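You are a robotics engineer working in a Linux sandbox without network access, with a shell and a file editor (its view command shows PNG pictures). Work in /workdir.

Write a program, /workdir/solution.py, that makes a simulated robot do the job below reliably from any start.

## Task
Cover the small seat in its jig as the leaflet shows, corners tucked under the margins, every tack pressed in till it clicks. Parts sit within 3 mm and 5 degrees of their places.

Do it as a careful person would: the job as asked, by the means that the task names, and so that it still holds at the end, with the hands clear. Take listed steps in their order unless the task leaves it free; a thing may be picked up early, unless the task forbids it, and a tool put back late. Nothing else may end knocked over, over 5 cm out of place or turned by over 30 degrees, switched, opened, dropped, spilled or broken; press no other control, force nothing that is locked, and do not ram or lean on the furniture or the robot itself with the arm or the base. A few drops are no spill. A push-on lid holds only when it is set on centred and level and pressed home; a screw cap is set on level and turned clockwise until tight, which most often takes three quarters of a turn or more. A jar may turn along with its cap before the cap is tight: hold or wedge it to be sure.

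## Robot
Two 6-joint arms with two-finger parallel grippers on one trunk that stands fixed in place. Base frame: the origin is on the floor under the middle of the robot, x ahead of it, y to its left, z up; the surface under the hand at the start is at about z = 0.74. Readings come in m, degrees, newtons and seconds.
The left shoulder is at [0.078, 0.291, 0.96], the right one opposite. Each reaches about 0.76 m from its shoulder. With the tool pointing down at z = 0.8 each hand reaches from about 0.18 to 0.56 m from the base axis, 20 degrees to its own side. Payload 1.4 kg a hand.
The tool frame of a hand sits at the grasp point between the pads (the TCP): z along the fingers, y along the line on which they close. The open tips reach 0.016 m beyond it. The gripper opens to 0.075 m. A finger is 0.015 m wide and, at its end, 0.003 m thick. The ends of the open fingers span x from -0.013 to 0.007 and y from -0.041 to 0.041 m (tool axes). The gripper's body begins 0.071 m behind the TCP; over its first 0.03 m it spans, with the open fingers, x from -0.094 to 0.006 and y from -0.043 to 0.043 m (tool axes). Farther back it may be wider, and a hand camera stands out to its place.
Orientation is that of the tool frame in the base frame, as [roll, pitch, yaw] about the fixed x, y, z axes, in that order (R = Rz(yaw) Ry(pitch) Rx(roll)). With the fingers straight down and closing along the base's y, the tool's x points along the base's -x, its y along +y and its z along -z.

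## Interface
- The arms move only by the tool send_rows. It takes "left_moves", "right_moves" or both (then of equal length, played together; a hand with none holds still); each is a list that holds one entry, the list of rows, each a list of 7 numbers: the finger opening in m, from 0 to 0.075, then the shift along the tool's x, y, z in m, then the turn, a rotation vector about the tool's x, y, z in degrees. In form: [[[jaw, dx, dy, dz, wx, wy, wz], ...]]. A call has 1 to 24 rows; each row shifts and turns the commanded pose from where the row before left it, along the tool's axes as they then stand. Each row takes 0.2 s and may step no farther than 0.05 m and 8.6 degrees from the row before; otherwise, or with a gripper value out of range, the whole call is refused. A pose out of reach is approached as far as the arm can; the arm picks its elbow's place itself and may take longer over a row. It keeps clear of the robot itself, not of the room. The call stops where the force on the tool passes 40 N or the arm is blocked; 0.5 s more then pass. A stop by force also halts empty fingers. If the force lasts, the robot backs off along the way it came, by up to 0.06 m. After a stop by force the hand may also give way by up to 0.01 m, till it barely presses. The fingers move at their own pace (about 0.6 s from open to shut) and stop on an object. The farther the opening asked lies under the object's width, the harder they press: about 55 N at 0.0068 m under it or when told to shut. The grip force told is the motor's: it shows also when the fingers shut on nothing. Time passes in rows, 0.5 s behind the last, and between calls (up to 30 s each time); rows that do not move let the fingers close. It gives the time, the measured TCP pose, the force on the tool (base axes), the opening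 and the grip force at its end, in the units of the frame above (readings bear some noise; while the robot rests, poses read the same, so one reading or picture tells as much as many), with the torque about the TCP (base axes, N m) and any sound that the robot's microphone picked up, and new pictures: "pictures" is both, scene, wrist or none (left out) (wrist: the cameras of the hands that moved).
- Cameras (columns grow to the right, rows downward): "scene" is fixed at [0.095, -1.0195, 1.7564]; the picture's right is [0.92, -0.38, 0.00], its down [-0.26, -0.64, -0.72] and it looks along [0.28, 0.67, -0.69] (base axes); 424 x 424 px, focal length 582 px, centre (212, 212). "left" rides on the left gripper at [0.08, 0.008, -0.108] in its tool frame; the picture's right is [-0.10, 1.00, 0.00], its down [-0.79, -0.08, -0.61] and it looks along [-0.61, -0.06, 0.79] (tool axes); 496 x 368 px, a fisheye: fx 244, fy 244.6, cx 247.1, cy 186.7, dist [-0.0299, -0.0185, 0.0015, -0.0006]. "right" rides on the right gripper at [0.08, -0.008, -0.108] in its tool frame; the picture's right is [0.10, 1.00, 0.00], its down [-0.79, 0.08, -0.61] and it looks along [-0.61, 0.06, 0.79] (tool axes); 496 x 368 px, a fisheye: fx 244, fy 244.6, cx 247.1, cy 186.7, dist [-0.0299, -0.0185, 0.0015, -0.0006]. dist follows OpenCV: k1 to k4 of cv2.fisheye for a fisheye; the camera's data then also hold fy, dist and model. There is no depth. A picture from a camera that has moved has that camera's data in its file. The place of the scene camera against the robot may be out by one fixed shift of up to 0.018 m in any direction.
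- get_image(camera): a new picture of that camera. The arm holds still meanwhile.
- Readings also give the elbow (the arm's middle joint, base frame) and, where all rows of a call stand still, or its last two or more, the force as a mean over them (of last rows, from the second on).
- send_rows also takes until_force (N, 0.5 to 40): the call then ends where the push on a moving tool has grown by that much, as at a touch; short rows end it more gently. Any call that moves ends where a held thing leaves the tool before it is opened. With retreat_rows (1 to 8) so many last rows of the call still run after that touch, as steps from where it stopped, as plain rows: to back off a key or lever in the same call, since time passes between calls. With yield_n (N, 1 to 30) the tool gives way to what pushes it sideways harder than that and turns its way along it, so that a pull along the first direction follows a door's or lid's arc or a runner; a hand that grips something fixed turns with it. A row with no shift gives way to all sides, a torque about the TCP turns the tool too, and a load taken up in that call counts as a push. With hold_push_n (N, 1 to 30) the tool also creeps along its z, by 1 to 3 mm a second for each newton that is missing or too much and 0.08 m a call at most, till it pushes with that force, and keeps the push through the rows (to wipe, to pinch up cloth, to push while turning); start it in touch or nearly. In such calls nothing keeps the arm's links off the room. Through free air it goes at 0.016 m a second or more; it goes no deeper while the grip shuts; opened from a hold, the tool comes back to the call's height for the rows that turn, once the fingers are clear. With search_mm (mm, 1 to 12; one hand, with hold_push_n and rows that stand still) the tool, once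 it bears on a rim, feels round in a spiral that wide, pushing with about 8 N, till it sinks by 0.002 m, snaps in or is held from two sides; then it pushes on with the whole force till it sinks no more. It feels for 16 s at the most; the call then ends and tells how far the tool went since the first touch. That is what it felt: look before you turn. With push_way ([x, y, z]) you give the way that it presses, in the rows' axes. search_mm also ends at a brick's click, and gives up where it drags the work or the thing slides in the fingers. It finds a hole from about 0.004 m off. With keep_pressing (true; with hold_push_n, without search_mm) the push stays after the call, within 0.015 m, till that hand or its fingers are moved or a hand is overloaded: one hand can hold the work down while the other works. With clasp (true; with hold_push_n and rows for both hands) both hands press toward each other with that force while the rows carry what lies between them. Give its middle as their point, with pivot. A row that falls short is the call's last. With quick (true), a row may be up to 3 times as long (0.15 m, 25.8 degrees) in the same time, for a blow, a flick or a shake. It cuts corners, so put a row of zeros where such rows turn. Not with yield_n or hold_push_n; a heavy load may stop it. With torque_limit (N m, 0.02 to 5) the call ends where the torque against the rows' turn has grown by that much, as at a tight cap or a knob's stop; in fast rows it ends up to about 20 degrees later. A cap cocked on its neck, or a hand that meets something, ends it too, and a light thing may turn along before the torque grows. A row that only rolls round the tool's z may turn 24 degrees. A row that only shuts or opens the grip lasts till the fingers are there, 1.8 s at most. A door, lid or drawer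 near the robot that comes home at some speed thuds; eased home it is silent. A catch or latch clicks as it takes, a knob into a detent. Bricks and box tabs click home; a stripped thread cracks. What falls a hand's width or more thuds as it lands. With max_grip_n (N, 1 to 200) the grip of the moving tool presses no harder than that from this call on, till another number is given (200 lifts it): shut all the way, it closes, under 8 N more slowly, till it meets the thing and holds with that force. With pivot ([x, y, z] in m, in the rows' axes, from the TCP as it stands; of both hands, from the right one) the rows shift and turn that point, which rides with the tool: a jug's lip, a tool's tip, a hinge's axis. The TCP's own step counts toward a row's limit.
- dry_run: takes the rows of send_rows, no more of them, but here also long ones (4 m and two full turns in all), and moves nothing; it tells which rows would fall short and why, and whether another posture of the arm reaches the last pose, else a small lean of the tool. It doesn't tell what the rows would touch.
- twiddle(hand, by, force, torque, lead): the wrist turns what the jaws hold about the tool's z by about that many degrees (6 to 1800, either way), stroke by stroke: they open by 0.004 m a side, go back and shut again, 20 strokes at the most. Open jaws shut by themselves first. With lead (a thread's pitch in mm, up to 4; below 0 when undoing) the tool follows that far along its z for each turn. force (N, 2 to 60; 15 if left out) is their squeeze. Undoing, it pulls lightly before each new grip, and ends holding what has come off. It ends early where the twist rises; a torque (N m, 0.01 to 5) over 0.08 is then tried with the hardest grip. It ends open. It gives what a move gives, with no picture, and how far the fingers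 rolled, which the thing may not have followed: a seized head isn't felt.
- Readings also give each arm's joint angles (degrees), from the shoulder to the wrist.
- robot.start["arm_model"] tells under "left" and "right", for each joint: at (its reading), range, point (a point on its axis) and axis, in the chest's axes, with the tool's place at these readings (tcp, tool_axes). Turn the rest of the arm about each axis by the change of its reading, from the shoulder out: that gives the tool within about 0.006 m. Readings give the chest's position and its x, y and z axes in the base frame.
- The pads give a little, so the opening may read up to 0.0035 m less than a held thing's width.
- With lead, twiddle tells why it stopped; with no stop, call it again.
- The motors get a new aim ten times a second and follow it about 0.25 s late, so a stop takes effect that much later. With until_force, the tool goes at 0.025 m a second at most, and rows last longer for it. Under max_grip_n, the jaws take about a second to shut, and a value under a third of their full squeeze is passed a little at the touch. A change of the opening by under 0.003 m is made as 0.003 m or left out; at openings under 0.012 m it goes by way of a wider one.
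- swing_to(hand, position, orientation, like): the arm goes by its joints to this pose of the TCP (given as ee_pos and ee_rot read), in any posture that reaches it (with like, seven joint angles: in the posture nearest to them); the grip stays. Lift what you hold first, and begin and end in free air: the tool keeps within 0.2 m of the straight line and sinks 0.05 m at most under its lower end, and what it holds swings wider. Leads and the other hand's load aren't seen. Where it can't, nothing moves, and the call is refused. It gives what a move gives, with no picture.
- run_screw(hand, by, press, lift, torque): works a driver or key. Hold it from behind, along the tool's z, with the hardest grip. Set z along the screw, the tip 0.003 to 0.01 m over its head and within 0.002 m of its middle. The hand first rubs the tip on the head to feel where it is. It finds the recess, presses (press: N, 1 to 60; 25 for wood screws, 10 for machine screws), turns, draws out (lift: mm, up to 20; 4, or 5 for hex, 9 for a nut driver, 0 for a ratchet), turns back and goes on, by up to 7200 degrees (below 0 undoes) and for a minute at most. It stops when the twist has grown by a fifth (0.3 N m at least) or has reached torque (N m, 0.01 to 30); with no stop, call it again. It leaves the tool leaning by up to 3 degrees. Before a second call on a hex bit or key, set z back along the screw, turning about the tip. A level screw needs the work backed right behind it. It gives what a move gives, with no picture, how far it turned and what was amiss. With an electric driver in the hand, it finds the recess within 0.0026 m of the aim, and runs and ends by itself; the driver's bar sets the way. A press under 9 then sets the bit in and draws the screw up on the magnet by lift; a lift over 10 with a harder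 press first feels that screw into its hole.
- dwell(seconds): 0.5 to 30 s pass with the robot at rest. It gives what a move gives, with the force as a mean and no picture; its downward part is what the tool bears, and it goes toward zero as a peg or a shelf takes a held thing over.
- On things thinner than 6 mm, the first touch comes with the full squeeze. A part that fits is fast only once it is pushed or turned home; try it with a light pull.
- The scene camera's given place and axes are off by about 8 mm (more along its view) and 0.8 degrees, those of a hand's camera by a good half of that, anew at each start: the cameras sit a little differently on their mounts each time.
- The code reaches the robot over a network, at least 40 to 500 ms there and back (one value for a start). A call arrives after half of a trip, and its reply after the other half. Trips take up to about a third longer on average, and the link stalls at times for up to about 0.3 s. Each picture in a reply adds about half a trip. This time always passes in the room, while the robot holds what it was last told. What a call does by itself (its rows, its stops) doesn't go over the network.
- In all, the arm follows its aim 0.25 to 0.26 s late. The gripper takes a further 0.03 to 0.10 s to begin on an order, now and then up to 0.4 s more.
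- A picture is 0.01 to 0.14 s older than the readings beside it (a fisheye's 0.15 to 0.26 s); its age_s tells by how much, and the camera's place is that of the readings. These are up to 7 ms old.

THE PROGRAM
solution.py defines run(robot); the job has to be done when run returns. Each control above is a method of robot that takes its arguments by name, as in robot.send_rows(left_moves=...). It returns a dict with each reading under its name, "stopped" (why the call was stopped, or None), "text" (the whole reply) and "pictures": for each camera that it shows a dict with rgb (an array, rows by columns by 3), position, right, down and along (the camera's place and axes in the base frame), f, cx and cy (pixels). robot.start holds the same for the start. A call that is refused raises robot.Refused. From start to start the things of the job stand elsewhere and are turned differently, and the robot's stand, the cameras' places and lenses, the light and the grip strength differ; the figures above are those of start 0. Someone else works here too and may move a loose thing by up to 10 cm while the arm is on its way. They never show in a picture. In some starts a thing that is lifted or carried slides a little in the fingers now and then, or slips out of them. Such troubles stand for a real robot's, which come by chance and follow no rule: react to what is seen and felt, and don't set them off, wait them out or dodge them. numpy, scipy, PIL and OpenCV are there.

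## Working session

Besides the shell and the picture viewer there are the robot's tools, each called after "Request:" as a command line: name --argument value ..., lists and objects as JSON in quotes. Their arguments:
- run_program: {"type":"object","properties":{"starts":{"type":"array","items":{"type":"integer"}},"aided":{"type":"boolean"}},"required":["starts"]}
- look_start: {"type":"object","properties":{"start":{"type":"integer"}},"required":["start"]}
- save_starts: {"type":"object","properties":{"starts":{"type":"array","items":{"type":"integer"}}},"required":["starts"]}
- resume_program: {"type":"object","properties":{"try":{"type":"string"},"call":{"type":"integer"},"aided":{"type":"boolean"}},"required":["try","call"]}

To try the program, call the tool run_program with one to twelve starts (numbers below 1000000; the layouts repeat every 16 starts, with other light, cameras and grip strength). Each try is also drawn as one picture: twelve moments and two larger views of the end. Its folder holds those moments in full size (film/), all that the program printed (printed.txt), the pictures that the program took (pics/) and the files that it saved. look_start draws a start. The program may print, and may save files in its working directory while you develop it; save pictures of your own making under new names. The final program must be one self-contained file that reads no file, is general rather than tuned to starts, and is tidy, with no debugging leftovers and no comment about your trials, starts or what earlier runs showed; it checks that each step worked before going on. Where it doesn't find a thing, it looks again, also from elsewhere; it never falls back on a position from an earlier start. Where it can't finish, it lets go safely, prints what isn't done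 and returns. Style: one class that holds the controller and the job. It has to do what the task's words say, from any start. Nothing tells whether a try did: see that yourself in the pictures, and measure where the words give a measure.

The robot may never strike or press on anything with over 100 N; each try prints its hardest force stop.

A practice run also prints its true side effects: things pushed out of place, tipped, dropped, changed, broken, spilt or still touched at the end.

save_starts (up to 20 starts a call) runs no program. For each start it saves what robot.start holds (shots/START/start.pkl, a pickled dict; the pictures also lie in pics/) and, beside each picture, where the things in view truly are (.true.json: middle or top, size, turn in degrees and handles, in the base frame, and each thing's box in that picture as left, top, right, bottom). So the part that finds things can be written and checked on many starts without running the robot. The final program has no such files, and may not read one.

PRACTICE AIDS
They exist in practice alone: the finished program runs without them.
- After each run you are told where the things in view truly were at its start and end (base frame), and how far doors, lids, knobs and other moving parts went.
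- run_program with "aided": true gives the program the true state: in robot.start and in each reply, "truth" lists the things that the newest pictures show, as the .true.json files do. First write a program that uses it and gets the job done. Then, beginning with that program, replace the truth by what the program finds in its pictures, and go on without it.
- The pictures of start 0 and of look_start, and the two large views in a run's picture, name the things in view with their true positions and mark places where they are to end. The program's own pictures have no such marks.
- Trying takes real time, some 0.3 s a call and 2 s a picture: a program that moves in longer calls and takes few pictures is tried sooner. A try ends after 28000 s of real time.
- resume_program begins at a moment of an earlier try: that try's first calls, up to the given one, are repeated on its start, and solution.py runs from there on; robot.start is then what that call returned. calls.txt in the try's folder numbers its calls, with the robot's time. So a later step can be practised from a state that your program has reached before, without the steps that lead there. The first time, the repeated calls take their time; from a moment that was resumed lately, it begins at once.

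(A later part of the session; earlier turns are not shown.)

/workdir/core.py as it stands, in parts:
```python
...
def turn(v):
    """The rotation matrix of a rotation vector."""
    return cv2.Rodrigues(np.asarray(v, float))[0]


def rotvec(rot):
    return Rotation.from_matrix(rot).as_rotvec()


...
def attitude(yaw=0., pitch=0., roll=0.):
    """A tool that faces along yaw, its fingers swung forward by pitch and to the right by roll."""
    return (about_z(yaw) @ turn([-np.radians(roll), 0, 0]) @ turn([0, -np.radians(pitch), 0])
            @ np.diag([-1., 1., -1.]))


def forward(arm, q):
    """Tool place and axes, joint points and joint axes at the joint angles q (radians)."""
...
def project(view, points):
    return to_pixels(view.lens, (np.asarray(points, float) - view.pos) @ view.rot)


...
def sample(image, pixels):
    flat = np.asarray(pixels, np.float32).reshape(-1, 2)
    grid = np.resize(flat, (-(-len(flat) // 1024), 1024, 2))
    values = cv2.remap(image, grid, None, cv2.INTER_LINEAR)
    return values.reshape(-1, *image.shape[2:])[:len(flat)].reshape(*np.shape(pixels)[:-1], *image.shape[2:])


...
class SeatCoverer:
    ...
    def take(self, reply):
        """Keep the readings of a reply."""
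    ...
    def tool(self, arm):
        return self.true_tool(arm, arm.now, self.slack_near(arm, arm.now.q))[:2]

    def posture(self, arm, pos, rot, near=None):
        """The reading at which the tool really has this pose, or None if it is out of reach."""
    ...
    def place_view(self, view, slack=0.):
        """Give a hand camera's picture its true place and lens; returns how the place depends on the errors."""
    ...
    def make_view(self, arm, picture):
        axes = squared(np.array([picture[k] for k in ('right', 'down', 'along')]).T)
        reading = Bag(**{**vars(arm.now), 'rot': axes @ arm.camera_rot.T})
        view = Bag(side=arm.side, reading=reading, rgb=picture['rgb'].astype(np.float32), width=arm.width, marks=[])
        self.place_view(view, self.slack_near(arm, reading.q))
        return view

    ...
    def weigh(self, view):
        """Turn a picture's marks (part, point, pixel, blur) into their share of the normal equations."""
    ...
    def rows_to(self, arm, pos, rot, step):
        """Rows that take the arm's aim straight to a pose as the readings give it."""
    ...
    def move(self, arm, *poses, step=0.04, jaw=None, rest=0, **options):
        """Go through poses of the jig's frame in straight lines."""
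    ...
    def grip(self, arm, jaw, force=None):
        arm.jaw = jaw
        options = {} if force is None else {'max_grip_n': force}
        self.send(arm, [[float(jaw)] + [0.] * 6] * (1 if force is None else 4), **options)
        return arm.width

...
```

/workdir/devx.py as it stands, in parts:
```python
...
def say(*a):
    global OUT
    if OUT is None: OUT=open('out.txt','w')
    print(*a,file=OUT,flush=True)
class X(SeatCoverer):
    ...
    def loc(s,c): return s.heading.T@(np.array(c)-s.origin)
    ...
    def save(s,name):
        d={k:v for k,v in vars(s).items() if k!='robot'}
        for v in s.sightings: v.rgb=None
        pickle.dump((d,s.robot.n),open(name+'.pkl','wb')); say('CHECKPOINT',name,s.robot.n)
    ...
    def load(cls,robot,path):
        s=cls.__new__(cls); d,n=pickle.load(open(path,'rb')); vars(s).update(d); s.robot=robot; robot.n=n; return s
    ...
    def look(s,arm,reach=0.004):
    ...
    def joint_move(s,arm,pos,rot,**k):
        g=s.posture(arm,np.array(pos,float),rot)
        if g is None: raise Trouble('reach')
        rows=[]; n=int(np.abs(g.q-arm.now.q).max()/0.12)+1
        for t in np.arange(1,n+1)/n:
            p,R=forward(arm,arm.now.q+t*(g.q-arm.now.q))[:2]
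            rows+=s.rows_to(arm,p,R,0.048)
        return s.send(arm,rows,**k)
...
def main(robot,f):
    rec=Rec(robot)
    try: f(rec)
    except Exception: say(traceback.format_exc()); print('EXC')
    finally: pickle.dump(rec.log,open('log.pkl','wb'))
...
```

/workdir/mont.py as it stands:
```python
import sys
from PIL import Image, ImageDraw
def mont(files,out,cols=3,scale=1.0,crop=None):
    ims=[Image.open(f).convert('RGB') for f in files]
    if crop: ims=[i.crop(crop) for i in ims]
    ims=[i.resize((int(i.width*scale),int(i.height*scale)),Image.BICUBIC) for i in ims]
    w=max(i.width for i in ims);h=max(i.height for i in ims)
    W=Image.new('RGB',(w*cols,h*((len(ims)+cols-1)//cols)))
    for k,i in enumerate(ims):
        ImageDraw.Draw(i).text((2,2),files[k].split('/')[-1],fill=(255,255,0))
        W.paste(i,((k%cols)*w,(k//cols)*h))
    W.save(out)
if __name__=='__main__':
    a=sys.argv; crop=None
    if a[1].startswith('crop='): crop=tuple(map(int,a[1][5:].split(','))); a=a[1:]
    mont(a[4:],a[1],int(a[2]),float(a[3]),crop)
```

```bash
cd /workdir; python3 - <<'E'
import pickle
log=pickle.load(open('runs/008_start14/log.pkl','rb'))
for n,k,r in log[-9:]:
    print(n,{a:b for a,b in k.items() if 'moves' not in a},r['stopped'],[l for l in r['text'].split('\n') if not l.startswith(('left','right','chest','time_s'))])
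print([k for k in log[-1][2]])
E
tail -12 runs/008_start14/out.txt; sed -n 1,200p runs/007_start0/solution.py
```

```text
send_rows {'pictures': 'none'} None []
send_rows {'pictures': 'none', 'until_force': 6} stopped in row 8 (right hand): the force on the tool changed by as much as was asked; the commanded pose now lies on the row's line, as far along as the tool got ["stopped in row 8 (right hand): the force on the tool changed by as much as was asked; the commanded pose now lies on the row's line, as far along as the tool got"]
send_rows {'pictures': 'none'} None []
send_rows {'pictures': 'none', 'hold_push_n': 5, 'push_way': [0.26050450864264835, 0.0016850667691719926, 0.96547116038069]} None []
send_rows {'pictures': 'none', 'hold_push_n': 10, 'push_way': [0.2605045086426483, 0.0016850667691719926, 0.9654711603806899]} None []
send_rows {'pictures': 'none', 'hold_push_n': 20, 'push_way': [0.2605045086426483, 0.0016850667691719926, 0.9654711603806899]} None []
send_rows {'pictures': 'none', 'hold_push_n': 30, 'push_way': [0.26050450864264835, 0.0016850667691719926, 0.96547116038069]} None []
send_rows {'pictures': 'none'} None []
send_rows {'pictures': 'none'} None []
['stopped', 'text', 'time_s', 'left_ee_pos', 'left_ee_rot', 'left_contact_force', 'left_ft_torque', 'left_width', 'left_grip_force', 'left_joint angles', 'left_elbow', 'right_ee_pos', 'right_ee_rot', 'right_contact_force', 'right_ft_torque', 'right_width', 'right_grip_force', 'right_joint angles', 'right_elbow', "right joints allow a turn about the tool's z of", 'chest position', 'chest axes', 'truth', 'pictures']
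#116 pitch -20 t 159.0 p [ -34.4 -335.4   33.7] lag [ 0.7 -0.7 12.8] F [0.2 0.5 3.9] w 0.0 38.0
#117 pitch -20 t 160.4 p [ -34.4 -335.2   33.5] lag [ 0.7 -0.5 15.6] F [ 1.  -0.3  4.9] w 0.0 37.6
   look right 10 10 10 jump [-0.  -0.2  0.9]
#118  t 161.3 p [ -34.4 -335.4   34.4] lag [ 0.7 -0.5 15.6] F [0.7 0.3 5.4] w 0.0 37.8
#121 until6 t 166.7 p [ -35.9 -335.3   34.4] lag [0. 0. 0.] F [0.5 0.1 1.2] w 0.0 38.1 stopped in row 8 (right hand): the force on the tool changed by as much as was asked; the commanded pose now lies on the row's line, as far along as the tool got
#122 rest t 168.0 p [ -35.9 -335.3   34.4] lag [0. 0. 0.] F [0.6 0.2 1.4] w 0.0 37.3
#123 hold 5 t 170.6 p [ -35.9 -335.1   33.9] lag [0. 0. 0.] F [-1.4 -0.1  5.7] w 0.0 37.2
#124 hold 10 t 173.1 p [ -36.1 -335.3   33.8] lag [0. 0. 0.] F [-1.5 -0.3 11.1] w 0.0 37.7
#125 hold 20 t 175.7 p [ -35.9 -335.3   32.8] lag [0. 0. 0.] F [-6.4 -0.2 21.3] w 0.0 37.7
#126 hold 30 t 178.2 p [ -36.  -334.9   31.7] lag [0. 0. 0.] F [-9.7  1.  29.6] w 0.0 37.9
#127 rest t 179.6 p [ -36.  -334.9   31.7] lag [0. 0. 0.] F [-9.5  0.6 29.9] w 0.0 37.9
#128 up t 180.8 p [ -41.3 -335.1   33.7] lag [ -6.4  -0.1 -29.3] F [-3.7  0.4 11.7] w 0.0 37.8
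import sys; sys.path.insert(0,'/workdir')
from devx import *
def job(r):
    s=X.load(r,'/workdir/runs/006_start0/surveyed.pkl'); L,Rt=s.arms['left'],s.arms['right']
    views=[]
    def both(tag):
        vr=s.look(Rt); vl=s.look(L); views.append((tag,vl,vr)); s.rep(Rt,tag)
    s.joint_move(L,*cam_at(s,L,(-0.22,0.06,0.13),attitude(-40,25))); s.grip(L,0.07)
    Rt.jaw=0.0
    s.joint_move(Rt,(-0.19,-0.13,0.08),attitude(0,0)); both('side')
    s.joint_move(Rt,(-0.19,-0.13,0.08),attitude(0,25)); both('side25')
    s.joint_move(Rt,(-0.19,-0.13,0.08),attitude(-70,0)); both('front')
    s.grip(Rt,0.03); both('front open')
    s.joint_move(Rt,(-0.19,-0.13,0.08),attitude(0,0)); both('side open')
    # tack at (0.34,-0.099)
    t=min(s.tru('tack'),key=lambda t:np.linalg.norm(np.array(t['centre'][:2])-[0.34,-0.099])); say(t)
    s.joint_move(L,*cam_at(s,L,(-0.2,0.19,0.12),attitude(-40,25)))
    c=s.loc(t['centre']); yaw=t['yaw']+180; u=about_z(yaw)[:,0]; head=c-0.006*u
    R=attitude(yaw,0); g=head+[0,0,0.009]
    s.move(Rt,(g+[0,0,0.03],R),rest=1); both('hover'); s.settle(Rt,g+[0,0,0.012],R); both('hover2')
    s.move(Rt,(g,R),step=0.005,rest=1); both('down')
    s.grip(Rt,0,10); both('grip'); say(s.tru('tack'))
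    s.nudge(Rt,[0,0,0.04]); both('lift'); say(s.tru('tack'))
    s.move(Rt,((-0.19,-0.02,0.07),attitude(0,0))); both('show')
    s.move(Rt,((-0.19,-0.02,0.07),attitude(0,35))); both('show35'); say([t for t in s.tru('tack') if t['centre'][2]>0.78])
    s.save('held')
    pickle.dump(views,open('views.pkl','wb'))
def run(robot): main(robot,job)
```

```bash
cd /workdir; cut -c1-330 runs/007_start0/out.txt | grep -v look | tail -22; ls runs/007_start0; python3 mont.py crop=130,60,370,260 v/a.png 4 2 runs/007_start0/pics/0{78,82,85,92}_right.png runs/007_start0/pics/0{79,83,86,93}_left.png
```

```text
#37 side t 62.3 p [-182.5 -138.8   79. ] lag [ 7.7 -7.2 -1.1] F [ 4. -3.  0.] w 0.0 42.8
#40 side25 t 65.5 p [-180.9 -139.7   76.3] lag [  9.  -10.2  -4.8] F [ 2.2 -2.8 -0.5] w 0.0 42.8
#43 front t 70.2 p [-184.5 -133.2   77.1] lag [ 4.8 -4.7 -4.1] F [-0.9  0.5  0.8] w 0.0 42.2
#46 front open t 73.2 p [-184.3 -133.3   76.7] lag [ 5.  -4.7 -4. ] F [-0.2 -0.2 -0.2] w 0.0299 0.0
#49 side open t 77.9 p [-183.5 -136.1   75.2] lag [ 5.6 -5.9 -4.4] F [ 0.8 -1.2 -0.9] w 0.0299 0.1
{'name': 'press tack', 'centre': [0.342, -0.102, 0.76], 'size': [0.016, 0.016, 0.022], 'yaw': -75.0, 'tilt': 91, 'foot_top_z': [0.749, 0.771]}
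#53 hover t 84.5 p [-171.9  -61.    45.4] lag [ -5.6 -33.   -0.5] F [-0.2 -4.1  0. ] w 0.0299 0.1
#59 hover2 t 89.7 p [-171.8  -60.7   45.4] lag [ -23.9 -145.5   55.2] F [-0.3 -3.3 -1. ] w 0.0299 0.0
#63 down t 97.4 p [-225.1  -94.1  113.6] lag [-54.6 -66.5 100.6] F [-0.5  0.5 -0.8] w 0.0299 0.2
#66 grip t 102.3 p [-225.4  -93.9  115.1] lag [-54.8 -66.  102.1] F [-0.6 -0.5 -0.2] w 0.0 0.0
[{'name': 'press tack', 'centre': [0.372, 0.065, 0.76], 'size': [0.016, 0.016, 0.022], 'yaw': 15.0, 'tilt': 91, 'foot_top_z': [0.749, 0.771]}, {'name': 'press tack', 'centre': [0.342, -0.102, 0.76], 'size': [0.016, 0.016, 0.022], 'yaw': -75.0, 'tilt': 91, 'foot_top_z': [0.749, 0.771]}, {'name': 'press tack', 'centre': [0.287, -0
#69 lift t 105.0 p [-224.8  -93.9  115.6] lag [-54.2 -66.2  62.6] F [-1.3 -0.2 -0.5] w 0.0 0.0
[{'name': 'press tack', 'centre': [0.372, 0.065, 0.76], 'size': [0.016, 0.016, 0.022], 'yaw': 15.0, 'tilt': 91, 'foot_top_z': [0.749, 0.771]}, {'name': 'press tack', 'centre': [0.342, -0.102, 0.76], 'size': [0.016, 0.016, 0.022], 'yaw': -75.0, 'tilt': 91, 'foot_top_z': [0.749, 0.771]}, {'name': 'press tack', 'centre': [0.287, -0
#72 show t 110.1 p [-222.2  -76.7  130.7] lag [-29.2 -60.   59.3] F [-0.2 -0.2 -1.3] w 0.0 0.1
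#75 show35 t 113.7 p [-219.6  -76.   132.4] lag [-27.7 -59.7  60.1] F [ 0.9 -0.1 -0.1] w 0.0 0.1
[]
CHECKPOINT held 75
calls.txt
film
film.png
held.pkl
log.pkl
out.txt
pics
printed.txt
solution.py
views.pkl
```

View /workdir/v/a.png

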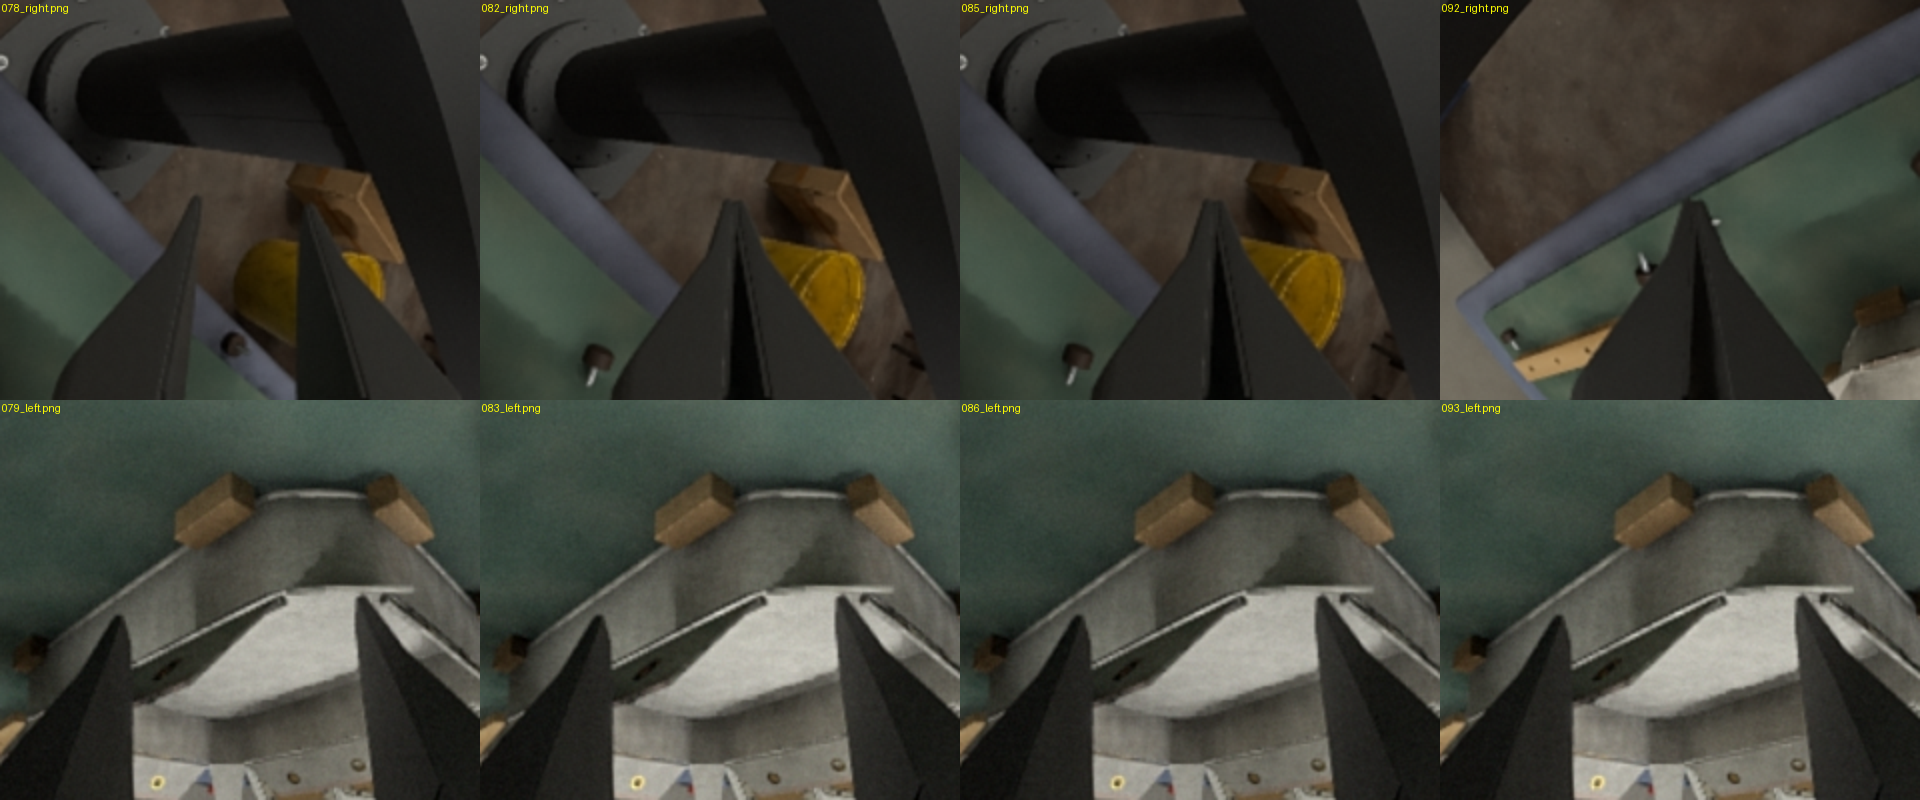

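```bash
cd /workdir; cat > t4.py <<'E'
import pickle,numpy as np
from devx import *
log=pickle.load(open('runs/008_start14/log.pkl','rb'))
class F: pass
r=F(); r.start=log[0][2]
s=X(r); a=s.arms['right']; pos,rot=a.aim
D=[];T=[]
for i,(n,k,rep) in enumerate(log[1:120],1):
    if n!='send_rows': continue
    s.take(rep)
    if 'right_moves' not in k: continue
    for row in k['right_moves'][0]:
        pos=pos+rot@np.array(row[1:4]); rot=rot@turn(np.radians(row[4:]))
    p,R,pts,ax=forward(a,a.now.q)
    J=np.vstack([np.cross(ax,p-pts).T,ax.T])
    dq=np.linalg.solve(J,np.r_[pos-a.now.pos,rotvec(rot@a.now.rot.T)])
    tau=-J.T@np.r_[rep['right_contact_force'],rep['right_ft_torque']]
    D.append(dq);T.append(tau)
    if i%3==0: print(i,np.degrees(dq).round(2),tau.round(2))
D=np.array(D);T=np.array(T)
for j in range(6):
    A=np.c_[D[:,j],np.ones(len(D))]; c=np.linalg.lstsq(A,T[:,j],rcond=None)[0]; print(j,c,np.std(A@c-T[:,j]),np.std(T[:,j]))
E
python3 t4.py
```

```text
3 [ 0.2   0.72 -0.7   0.41 -0.16  0.02] [-0.15 -0.15 -0.29 -0.17  0.07 -0.04]
6 [ 0.12 -0.24  0.16 -0.17  0.16  0.1 ] [ 0.13  0.07  0.4   0.27 -0.07 -0.03]
9 [-0.01  0.12 -0.04 -0.27  0.28  0.21] [-0.24 -0.01  0.79  0.59  0.13  0.01]
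12 [ 0.11  0.27 -0.13 -0.07 -0.04 -0.  ] [ 0.1   0.01 -0.01 -0.03 -0.06  0.  ]
15 [ 0.04 -0.2   0.01 -0.01  0.22 -0.04] [ 0.05  0.19  0.25  0.1  -0.07  0.02]
54 [ 0.01 -0.16  0.03 -0.08  0.12  0.03] [-0.15  0.18  0.19  0.03  0.14 -0.04]
57 [ 0.06  0.22  0.27 -0.29  0.03 -0.07] [ 0.3   0.18  0.   -0.11 -0.14  0.04]
60 [ 0.02  0.06  0.44 -0.4   0.03 -0.01] [ 0.26  0.12  0.07  0.   -0.13  0.07]
63 [ 0.02  1.    0.62 -1.43  0.03 -0.01] [ 0.15  1.33  0.39 -0.4  -0.05  0.03]
66 [ 0.06  1.63  0.97 -2.4   0.03 -0.07] [-0.12  2.57  1.34 -0.26  0.04 -0.  ]
69 [ 0.15 -0.24 -0.12  0.17  0.08  0.09] [-0.53  0.17  0.59  0.42  0.23 -0.07]
72 [ 0.11  0.33  0.15 -0.33  0.06  0.04] [-0.2   0.18  0.14 -0.    0.06 -0.04]
75 [ 0.11  1.03  0.33 -1.1   0.06  0.04] [ 0.1   1.36  0.42 -0.27 -0.03  0.01]
78 [ 0.08  2.24  0.86 -2.85  0.05  0.01] [-0.29  2.88  1.07 -0.44  0.16 -0.05]
81 [-0.09 -0.05 -0.14  0.02 -0.38 -0.1 ] [-0.04  0.03  0.84  0.54  0.07 -0.03]
84 [ 0.01  0.41 -0.3   0.11 -0.15  0.  ] [-0.03  0.38  0.6   0.29 -0.   -0.01]
87 [ 0.02  0.76 -0.09 -0.15 -0.13  0.  ] [-0.26  0.53  0.03 -0.14  0.13 -0.02]
90 [ 0.03  2.06  0.31 -1.15 -0.1  -0.01] [-0.1   2.05  0.39 -0.19  0.03  0.01]
93 [ 0.04 -0.15 -0.37  0.33 -0.03  0.07] [-0.07 -0.4  -0.25 -0.02 -0.   -0.03]
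96 [ 0.    0.36  0.1  -0.49 -0.16  0.01] [ 0.4   0.69  0.85  0.38 -0.19  0.04]
99 [ 0.    0.34  0.06 -0.43 -0.16  0.02] [-0.11 -0.03 -0.13 -0.09  0.01 -0.01]
102 [-0.01  1.37  0.31 -0.11 -0.14  0.03] [-0.14  0.82 -0.22 -0.15  0.05 -0.04]
105 [-0.02  1.69  0.55  0.84 -0.19 -0.02] [ 0.06  1.61  0.12  0.08 -0.01  0.  ]
108 [ 0.13  0.52 -0.47  0.18  0.02 -0.08] [-0.22 -0.06 -0.18 -0.15  0.08 -0.02]
111 [ 0.14  0.61 -0.42  0.17  0.2   0.06] [ 0.32 -0.2  -0.26 -0.14 -0.14  0.01]
114 [ 0.18  0.91  0.15 -0.7   0.19  0.09] [ 0.17  0.83  0.44 -0.09 -0.1   0.02]
117 [ 0.15  1.81  0.38 -1.84  0.19  0.07] [ 0.14  1.88  0.87 -0.37 -0.04 -0.03]
0 [-1.5756 -0.02  ] 0.17920464621397447 0.17921634960681637
1 [58.7866  0.0143] 0.393679545312829 0.8645618630354349
2 [27.7571  0.2839] 0.4351651516289781 0.4700165406575578
3 [13.2583  0.1119] 0.27276252892341735 0.32664663269682154
4 [-1.5229  0.0099] 0.08610608677187015 0.0862149838961844
5 [ 0.6779 -0.006 ] 0.03108502035177087 0.031113597723757287
```

```bash
cd /workdir; cat > t5.py <<'E'
import pickle,cv2,numpy as np,sys
from core import *
x1,y1,z0,z1=map(float,sys.argv[1:5])
ims=[]
for s in (0,14,3,6,9,11):
    pic=pickle.load(open(f'shots/{s}/start.pkl','rb'))['pictures']['scene']
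    A=np.array([pic[n] for n in ('right','down','along')]).T
    view=Bag(pos=np.array(pic['position']),rot=A,lens=Bag(focal=np.array([pic['f']]*2),centre=np.array([pic['cx'],pic['cy']]),dist=None))
    im=(255*(pic['rgb']/255)**0.55).astype(np.uint8).copy(); im=cv2.resize(im,(636,636))
    for z in (z0,z1):
        P=np.concatenate([np.linspace([-0.2,-y1,z],[x1,-y1,z],40),np.linspace([x1,-y1,z],[x1,y1,z],80),np.linspace([x1,y1,z],[-0.2,y1,z],40)])
        for u in project(view,P)*1.5: cv2.circle(im,tuple(map(int,np.clip(u,-99,999))),1,(255,0,0),-1)
    ims.append(im)
cv2.imwrite('v/a.png',np.vstack([np.hstack(ims[:3]),np.hstack(ims[3:])])[...,::-1])
E
python3 t5.py 0.13 0.4 0.85 0.893
```

```text
(no output)
```

View /workdir/v/a.png

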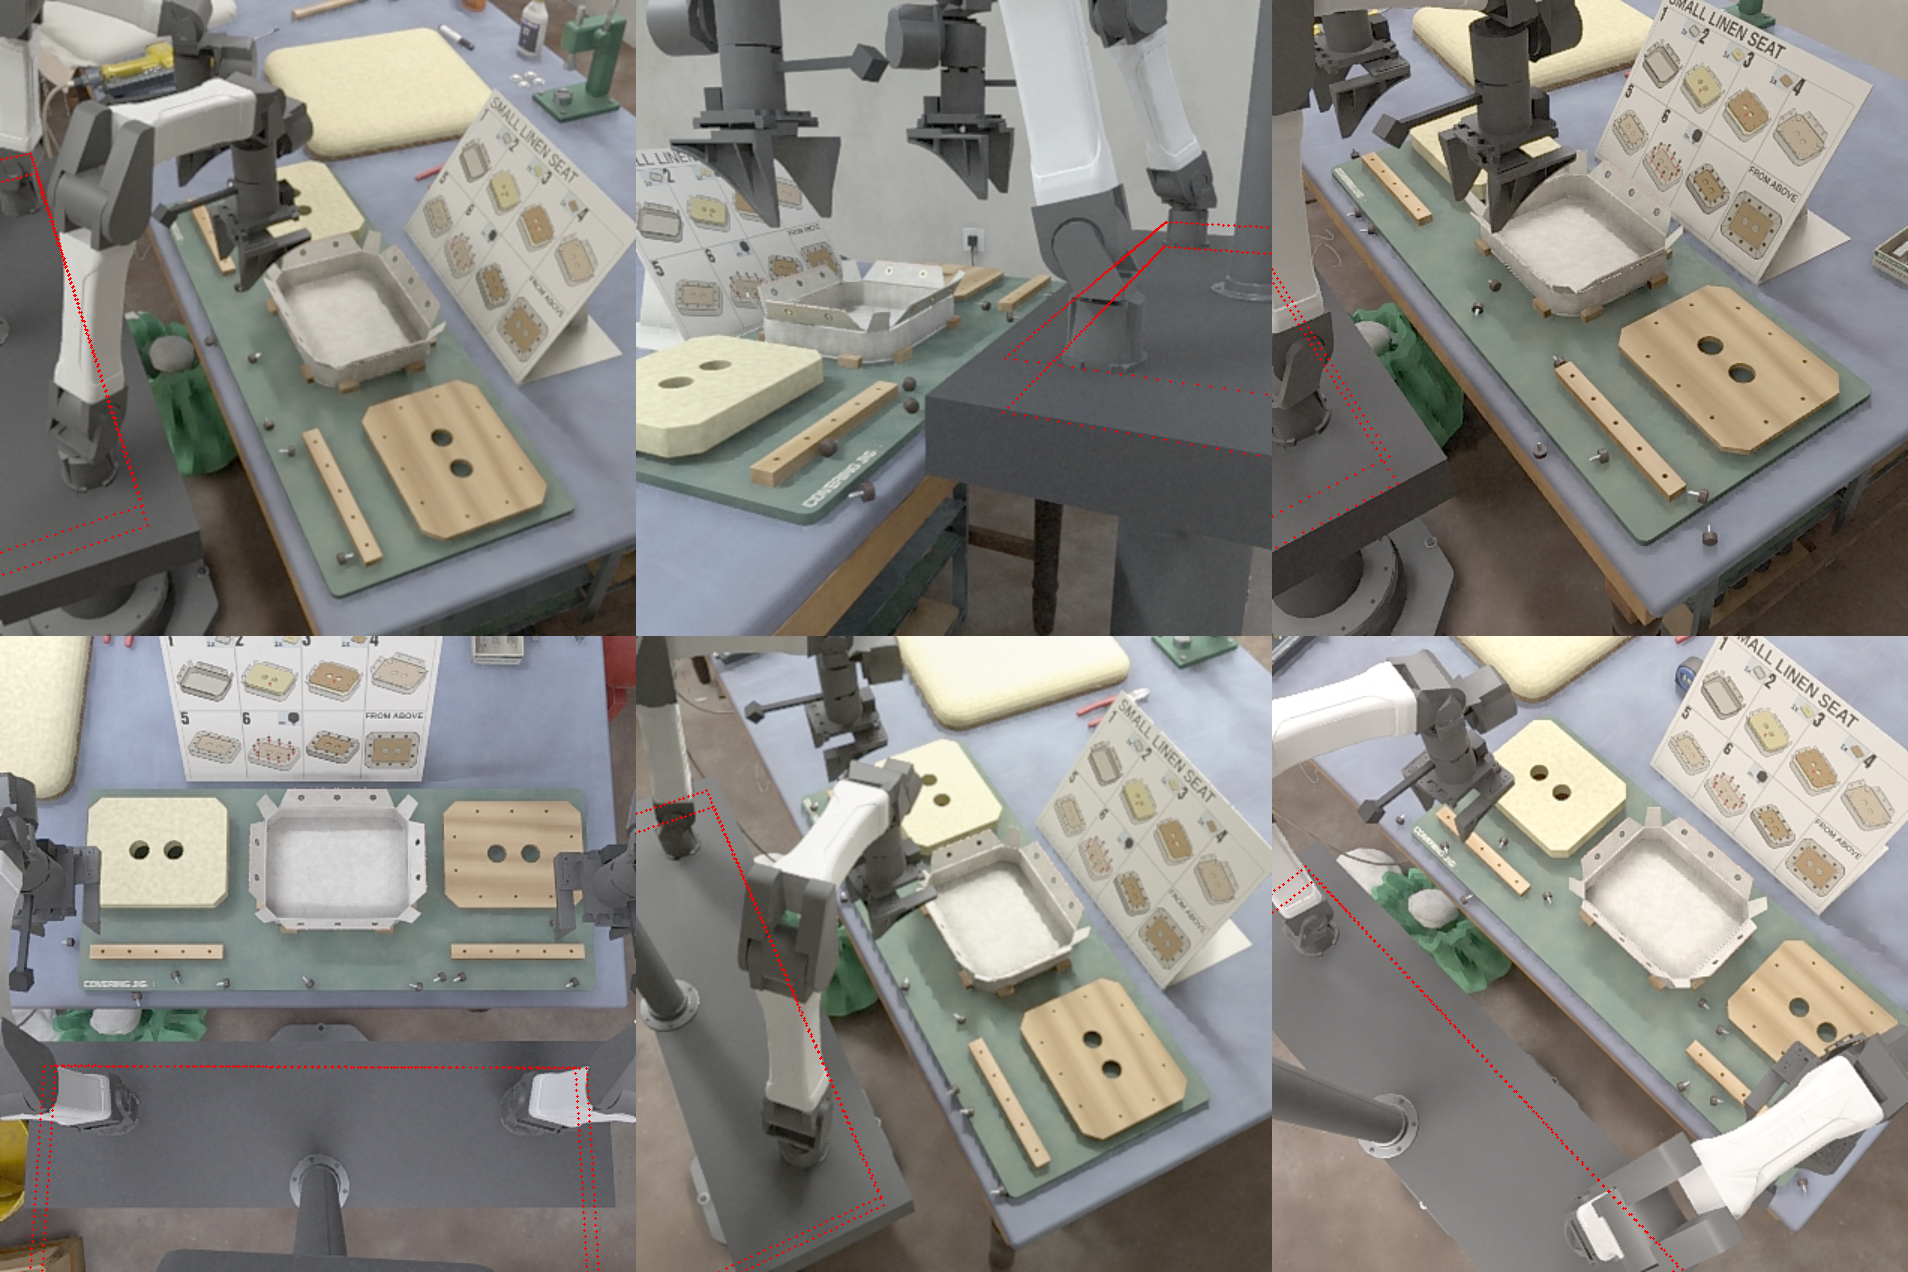

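```bash
cd /workdir; python3 t5.py 0.17 0.43 0.80 0.85; python3 mont.py crop=0,0,1272,636 v/b.png 1 0.8 v/a.png
cat > t6.py <<'E'
import pickle,cv2,numpy as np,sys
from devx import *
class F: pass
log=pickle.load(open('runs/008_start14/log.pkl','rb'))
s=X.load(F(),'runs/008_start14/surveyed.pkl')
views=[]
for n,k,r in log[1:33]:
    s.take(r)
    for side,p in r.get('pictures',{}).items(): views.append(s.make_view(s.arms[side],p))
for v,w in zip(views,s.sightings): 
    s.weigh(w); s.place_view(v,w.slack)
pickle.dump(views,open('v/views14.pkl','wb'))
def ortho(v,z,x0,x1,y0,y1,st=0.0005):
    Y,Xx=np.meshgrid(np.arange(y1,y0,-st),np.arange(x1,x0,-st))
    im=sample(v.rgb,project(v,np.stack([Xx,Y,0*Y+z],-1))); im=(255*(im/255)**0.7).astype(np.uint8).copy()
    for g in np.arange(np.ceil(x0/0.02)*0.02,x1-1e-3,0.02):
        y=min(int(round((x1-g)/st)),im.shape[0]-1); im[y,::6]=(255,0,0); cv2.putText(im,str(int(round(g*1000))),(0,y-1),0,0.35,(255,255,0))
    for g in np.arange(np.ceil(y0/0.02)*0.02,y1-1e-3,0.02):
        x=min(int(round((y1-g)/st)),im.shape[1]-1); im[::6,x]=(255,0,0); cv2.putText(im,str(int(round(g*1000))),(x-12,10),0,0.33,(255,255,0))
    return im
ims=[ortho(views[7],z,-0.26,-0.09,-0.52,-0.14) for z in (0,-0.012,0.015)]
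cv2.imwrite('v/c.png',np.vstack(ims)[...,::-1])
E
python3 t6.py; python3 mont.py v/d.png 2 1 v/b.png v/c.png
```

```text
(no output)
```

View /workdir/v/d.png

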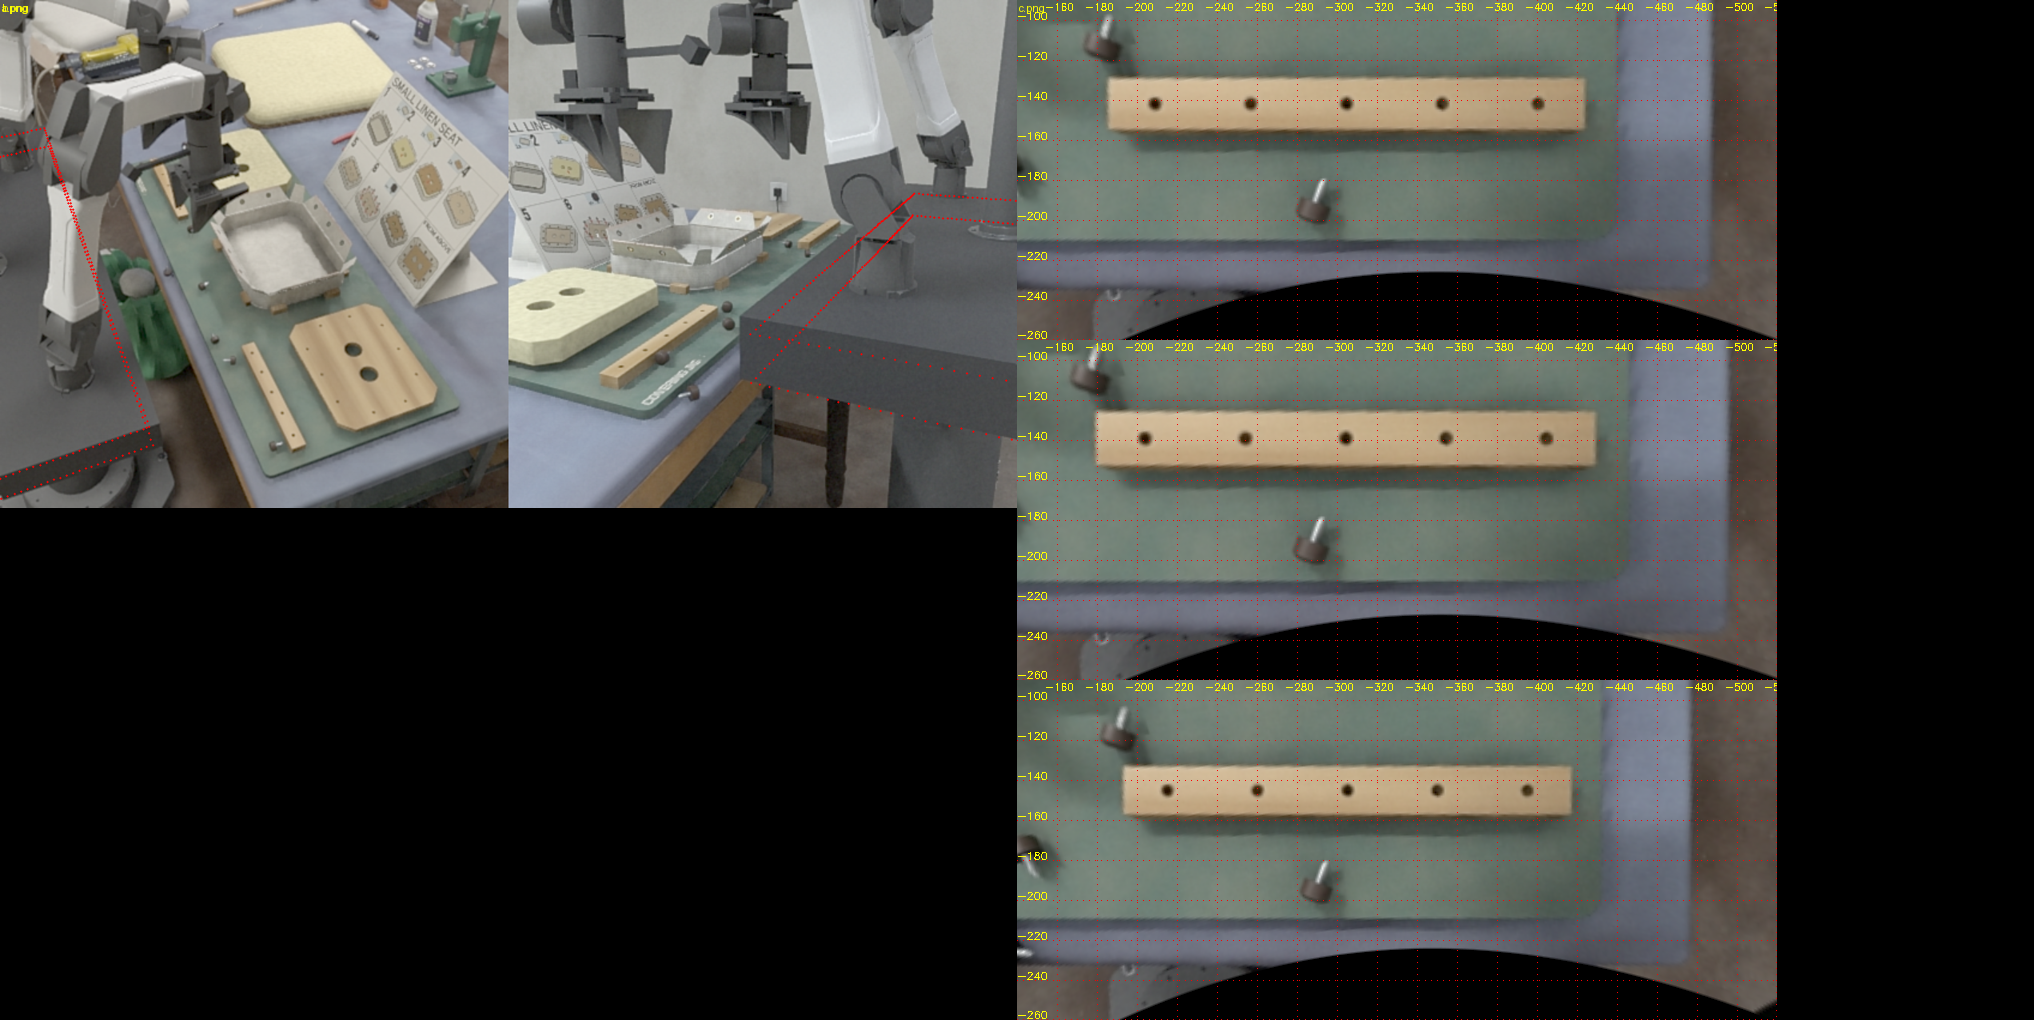

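```bash
cd /workdir; cat > solution.py <<'E'
import sys; sys.path.insert(0,'/workdir')
from devx import *
def job(r):
    s=X.load(r,'/workdir/runs/008_start14/surveyed.pkl'); L,Rt=s.arms['left'],s.arms['right']
    s.joint_move(L,s.loc((0.25,0.48,1.0)),attitude(40,0)); s.rep(L,'park')
    s.grip(Rt,0.0)
    s.joint_move(Rt,(-0.10,-0.3,0.12),attitude(0,0))
    for name,tgt,R in (('cam0',(-0.26,-0.2,0.02),attitude(0,10)),('cam30',(-0.2,-0.2,0.035),attitude(0,30)),('side',(-0.28,-0.15,0.02),attitude(90,0)),('side-',(-0.28,-0.15,0.02),attitude(-70,0))):
        s.joint_move(Rt,(-0.12,tgt[1],0.06),R); aim=Rt.aim
        g=s.posture(Rt,np.array(tgt),R)
        if g is None: say(name,'unreach'); continue
        rows=s.rows_to(Rt,g.pos,g.rot,0.008); Rt.aim=aim
        d=r.dry_run(right_moves=[rows]); say(name,len(rows),s.tool(Rt)[0],tgt,d['text'][:500])
        s.joint_move(Rt,(-0.10,-0.3,0.12),attitude(0,0))
    def probe(xy,yaw,pitch,roll=0,h=0.016):
        R=attitude(yaw,pitch,roll); p=np.array([*xy,0.017+h])
        try: s.joint_move(Rt,p+[0,0,0.04],R)
        except Trouble: say('no',pitch,roll); return
        s.look(Rt); s.move(Rt,(p+[0,0,-0.016],R),step=0.005,rest=1); s.look(Rt)
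        q,Q=s.tool(Rt); say('probe',pitch,roll,'down in tool',Q.T@[0,0,-1],'h',round((q[2]-0.017)*1000,1),'F',Rt.force,'lag',np.round((Rt.now.pos-Rt.aim[0])*1000,1))
        s.move(Rt,(p+[0,0,0.04],R))
    for pitch in (0,-20,-30,-36,-40,-44,-48): probe((-0.03,-0.385),90,pitch)
    s.joint_move(Rt,(-0.03,-0.3,0.1),attitude(90,0))
    for pitch in (20,40,47,52,57,62): probe((-0.03,-0.225),90,pitch)
    s.joint_move(Rt,(-0.03,-0.3,0.1),attitude(0,0))
    for roll in (30,50,60): probe((-0.03,-0.39),0,0,roll)
    s.joint_move(Rt,(-0.03,-0.3,0.1),attitude(0,0))
    # self views
    vs=[]
    for w in (0.075,0.05,0.03,0.016,0):
        Rt.jaw=w; s.joint_move(Rt,(-0.03,-0.305,0.06),attitude(0,0)); s.grip(Rt,w); vs.append(s.look(Rt))
    pickle.dump(vs,open('views.pkl','wb')); s.save('end')
def run(robot): main(robot,job)
E
```

```text
(no output)
```

Request:
resume_program --try "008_start14" --call 32 --aided true

```text
start 14: the program ran to its end; ended at 238 s after 113 calls; force stops 0; side effects: none; picture: runs/009_start14/film.png
truly, at the start (base frame, m): firm foam slab middle [0.485, 0.325, 0.775], turned -90.0 degrees; drilled seat ply middle [0.485, -0.285, 0.765], turned -90.0 degrees; press tack middle [0.235, 0.408, 0.748], turned -126.0 degrees; press tack middle [0.301, 0.188, 0.76], turned 25.0 degrees; press tack middle [0.258, 0.161, 0.76], turned -115.0 degrees; press tack middle [0.272, 0.244, 0.76], turned 56.0 degrees; press tack middle [0.294, 0.362, 0.76], turned 170.0 degrees; press tack middle [0.232, -0.104, 0.748], turned 86.0 degrees; press tack middle [0.233, -0.006, 0.748], turned -110.0 degrees; press tack middle [0.282, -0.12, 0.76], turned -53.0 degrees; press tack middle [0.27, -0.271, 0.76], turned 78.0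 degrees; press tack middle [0.349, -0.168, 0.76], turned 81.0 degrees; front linen margin middle [0.354, 0.02, 0.812], turned to -35.1 degrees (shut -60.0, open 93.0); front right linen corner middle [0.368, -0.097, 0.811], turned to -35.1 degrees (shut -60.0, open 93.0); front left linen corner middle [0.368, 0.137, 0.811], turned to -35.1 degrees (shut -60.0, open 93.0); left linen margin middle [0.46, 0.151, 0.812], turned to -35.1 degrees (shut -60.0, open 93.0)
truly, at the end (base frame, m): firm foam slab middle [0.485, 0.325, 0.775], turned -90.0 degrees; drilled seat ply middle [0.485, -0.285, 0.765], turned -90.0 degrees; press tack middle [0.235, 0.408, 0.748], turned -126.0 degrees; press tack middle [0.301, 0.188, 0.76], turned 25.0 degrees; press tack middle [0.258, 0.161, 0.76], turned -115.0 degrees; press tack middle [0.272, 0.244, 0.76], turned 56.0 degrees; press tack middle [0.294, 0.362, 0.76], turned 170.0 degrees; press tack middle [0.232, -0.104, 0.748], turned 86.0 degrees; press tack middle [0.233, -0.006, 0.748], turned -110.0 degrees; press tack middle [0.282, -0.121, 0.76], turned -53.0 degrees; press tack middle [0.27, -0.271, 0.76], turned 78.0 degrees; press tack middle [0.349, -0.168, 0.76], turned 81.0 degrees; right linen margin middle [0.46, -0.112, 0.812], turned to -35.5 degrees (shut -60.0, open 93.0); front right linen corner middle [0.368, -0.098, 0.811], turned to -35.5 degrees (shut -60.0, open 93.0); back right linen corner middle [0.552, -0.098, 0.811], turned to -35.5 degrees (shut -60.0, open 93.0); sewn linen cover middle [0.46, 0.02, 0.774], turned -90.0 degrees
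truly, parts that move: front linen margin turns from -60 (shut) to 93 (open) degrees: -35.1 at the start, -35.5 to -35.1 on the way, -35.5 at the end; front right linen corner turns from -60 (shut) to 93 (open) degrees: -35.1 at the start, -35.5 to -35.1 on the way, -35.5 at the end; front left linen corner turns from -60 (shut) to 93 (open) degrees: -35.1 at the start, -35.1 to -35.1 on the way, -35.1 at the end; left linen margin turns from -60 (shut) to 93 (open) degrees: -35.1 at the start, -35.1 to -35.1 on the way, -35.1 at the end; right linen margin turns from -60 (shut) to 93 (open) degrees: -35.1 at the start, -35.5 to -35.1 on the way, -35.5 at the end; back right linen corner turns from -60 (shut) to 93 (open) degrees: -35.1 at the start, -35.5 to -35.1 on the way, -35.5 at the end
```

```bash
cd /workdir; grep -v '  look' runs/009*/out.txt | cut -c1-600
```

```text
#33 park t 60.2 p [-209.4  460.   246.6] lag [ 0.6  0.  -1.4] F [-0.1 -0.4 -0.2] w 0.0203 0.0
cam0 19 [-0.1204 -0.1995  0.061 ] (-0.26, -0.2, 0.02) every row is in reach
cam30 11 [-0.1199 -0.2016  0.0599] (-0.2, -0.2, 0.035) right hand would fall short: row 5, 6, 7, 8, 9, 10, 11 (row 5: the arm would meet the robot's body; short by 0.008 m and 0.0 degrees; no clear posture reaches the last pose from here; it does with the tool turned by [0.0, 15.0, 0.0] degrees about the base axes)
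side 21 [-0.1191 -0.1514  0.0617] (-0.28, -0.15, 0.02) right hand would fall short: row 18, 19, 20, 21 (row 18: the arm would meet the robot's body; short by 0.006 m and 0.0 degrees; no clear posture reaches the last pose from here; it does with the tool turned by [0.0, 30.0, 0.0] degrees about the base axes)
side- 21 [-0.1192 -0.1521  0.0616] (-0.28, -0.15, 0.02) right hand would fall short: row 18, 19, 20, 21 (row 18: the arm would meet the robot's body; short by 0.003 m and 0.0 degrees; no clear posture reaches the last pose from here; it does with the tool turned by [-10.0, 28.0, 0.0] degrees about the base axes)
probe 0 0 down in tool [-0.0032  0.0032  1.    ] h 16.6 F [ 0.2  1.  10.6] lag [ 1.4  0.  15.7]
probe -20 0 down in tool [-0.3661  0.0048  0.9306] h 16.6 F [-2.8  1.7  8.3] lag [ 1.2 -3.1 16.8]
probe -30 0 down in tool [-0.5344  0.0027  0.8452] h 16.6 F [-1.2  1.5  6.1] lag [ 1.4 -4.4 16.6]
probe -36 0 down in tool [-0.6166  0.0002  0.7872] h 16.5 F [-2.   0.   6.1] lag [ 1.4 -4.5 16.1]
probe -40 0 down in tool [-0.6415  0.0003  0.7671] h 19.9 F [-2.7 -0.6 10.7] lag [ 2.  -2.2 19.2]
probe -44 0 down in tool [-0.7097 -0.0129  0.7043] h 29.4 F [-4.4  0.6 13.6] lag [ 2.5 -2.7 28.6]
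probe -48 0 down in tool [-0.7745 -0.0169  0.6324] h 39.3 F [-6.   0.6 17. ] lag [ 3.6 -2.8 37.6]
probe 20 0 down in tool [0.342  0.0072 0.9397] h 16.5 F [-2.6 -1.1  9.2] lag [ 2.1 -2.6 16.4]
probe 40 0 down in tool [0.652  0.0048 0.7582] h 15.7 F [-1.6 -1.1  7.5] lag [ 1.6 -1.  15.8]
probe 47 0 down in tool [0.7512 0.0428 0.6586] h 15.0 F [-0.3  0.   4.8] lag [ 7.9  2.7 14.8]
probe 52 0 down in tool [0.8056 0.0245 0.5919] h 14.4 F [-1.7 -0.1  3.7] lag [ 5.1  1.5 14.2]
probe 57 0 down in tool [0.8371 0.0031 0.5471] h 17.1 F [-2.6  1.7  9. ] lag [ 2.2 -2.4 17.3]
probe 62 0 down in tool [ 0.88   -0.0102  0.4749] h 29.3 F [-3.3  1.7 16.2] lag [ 3.9 -2.9 29.6]
probe 0 30 down in tool [0.0016 0.5051 0.863 ] h 13.7 F [-0.2  0.2  5.3] lag [-0.  -2.1 13.8]
probe 0 50 down in tool [0.0039 0.7738 0.6334] h 11.3 F [-0.6  0.1  2.8] lag [ 0.3 -3.7 10.9]
probe 0 60 down in tool [0.0026 0.8685 0.4957] h 9.3 F [-0.8  0.   2.8] lag [-0.3 -2.2  9.2]
CHECKPOINT end 145
```

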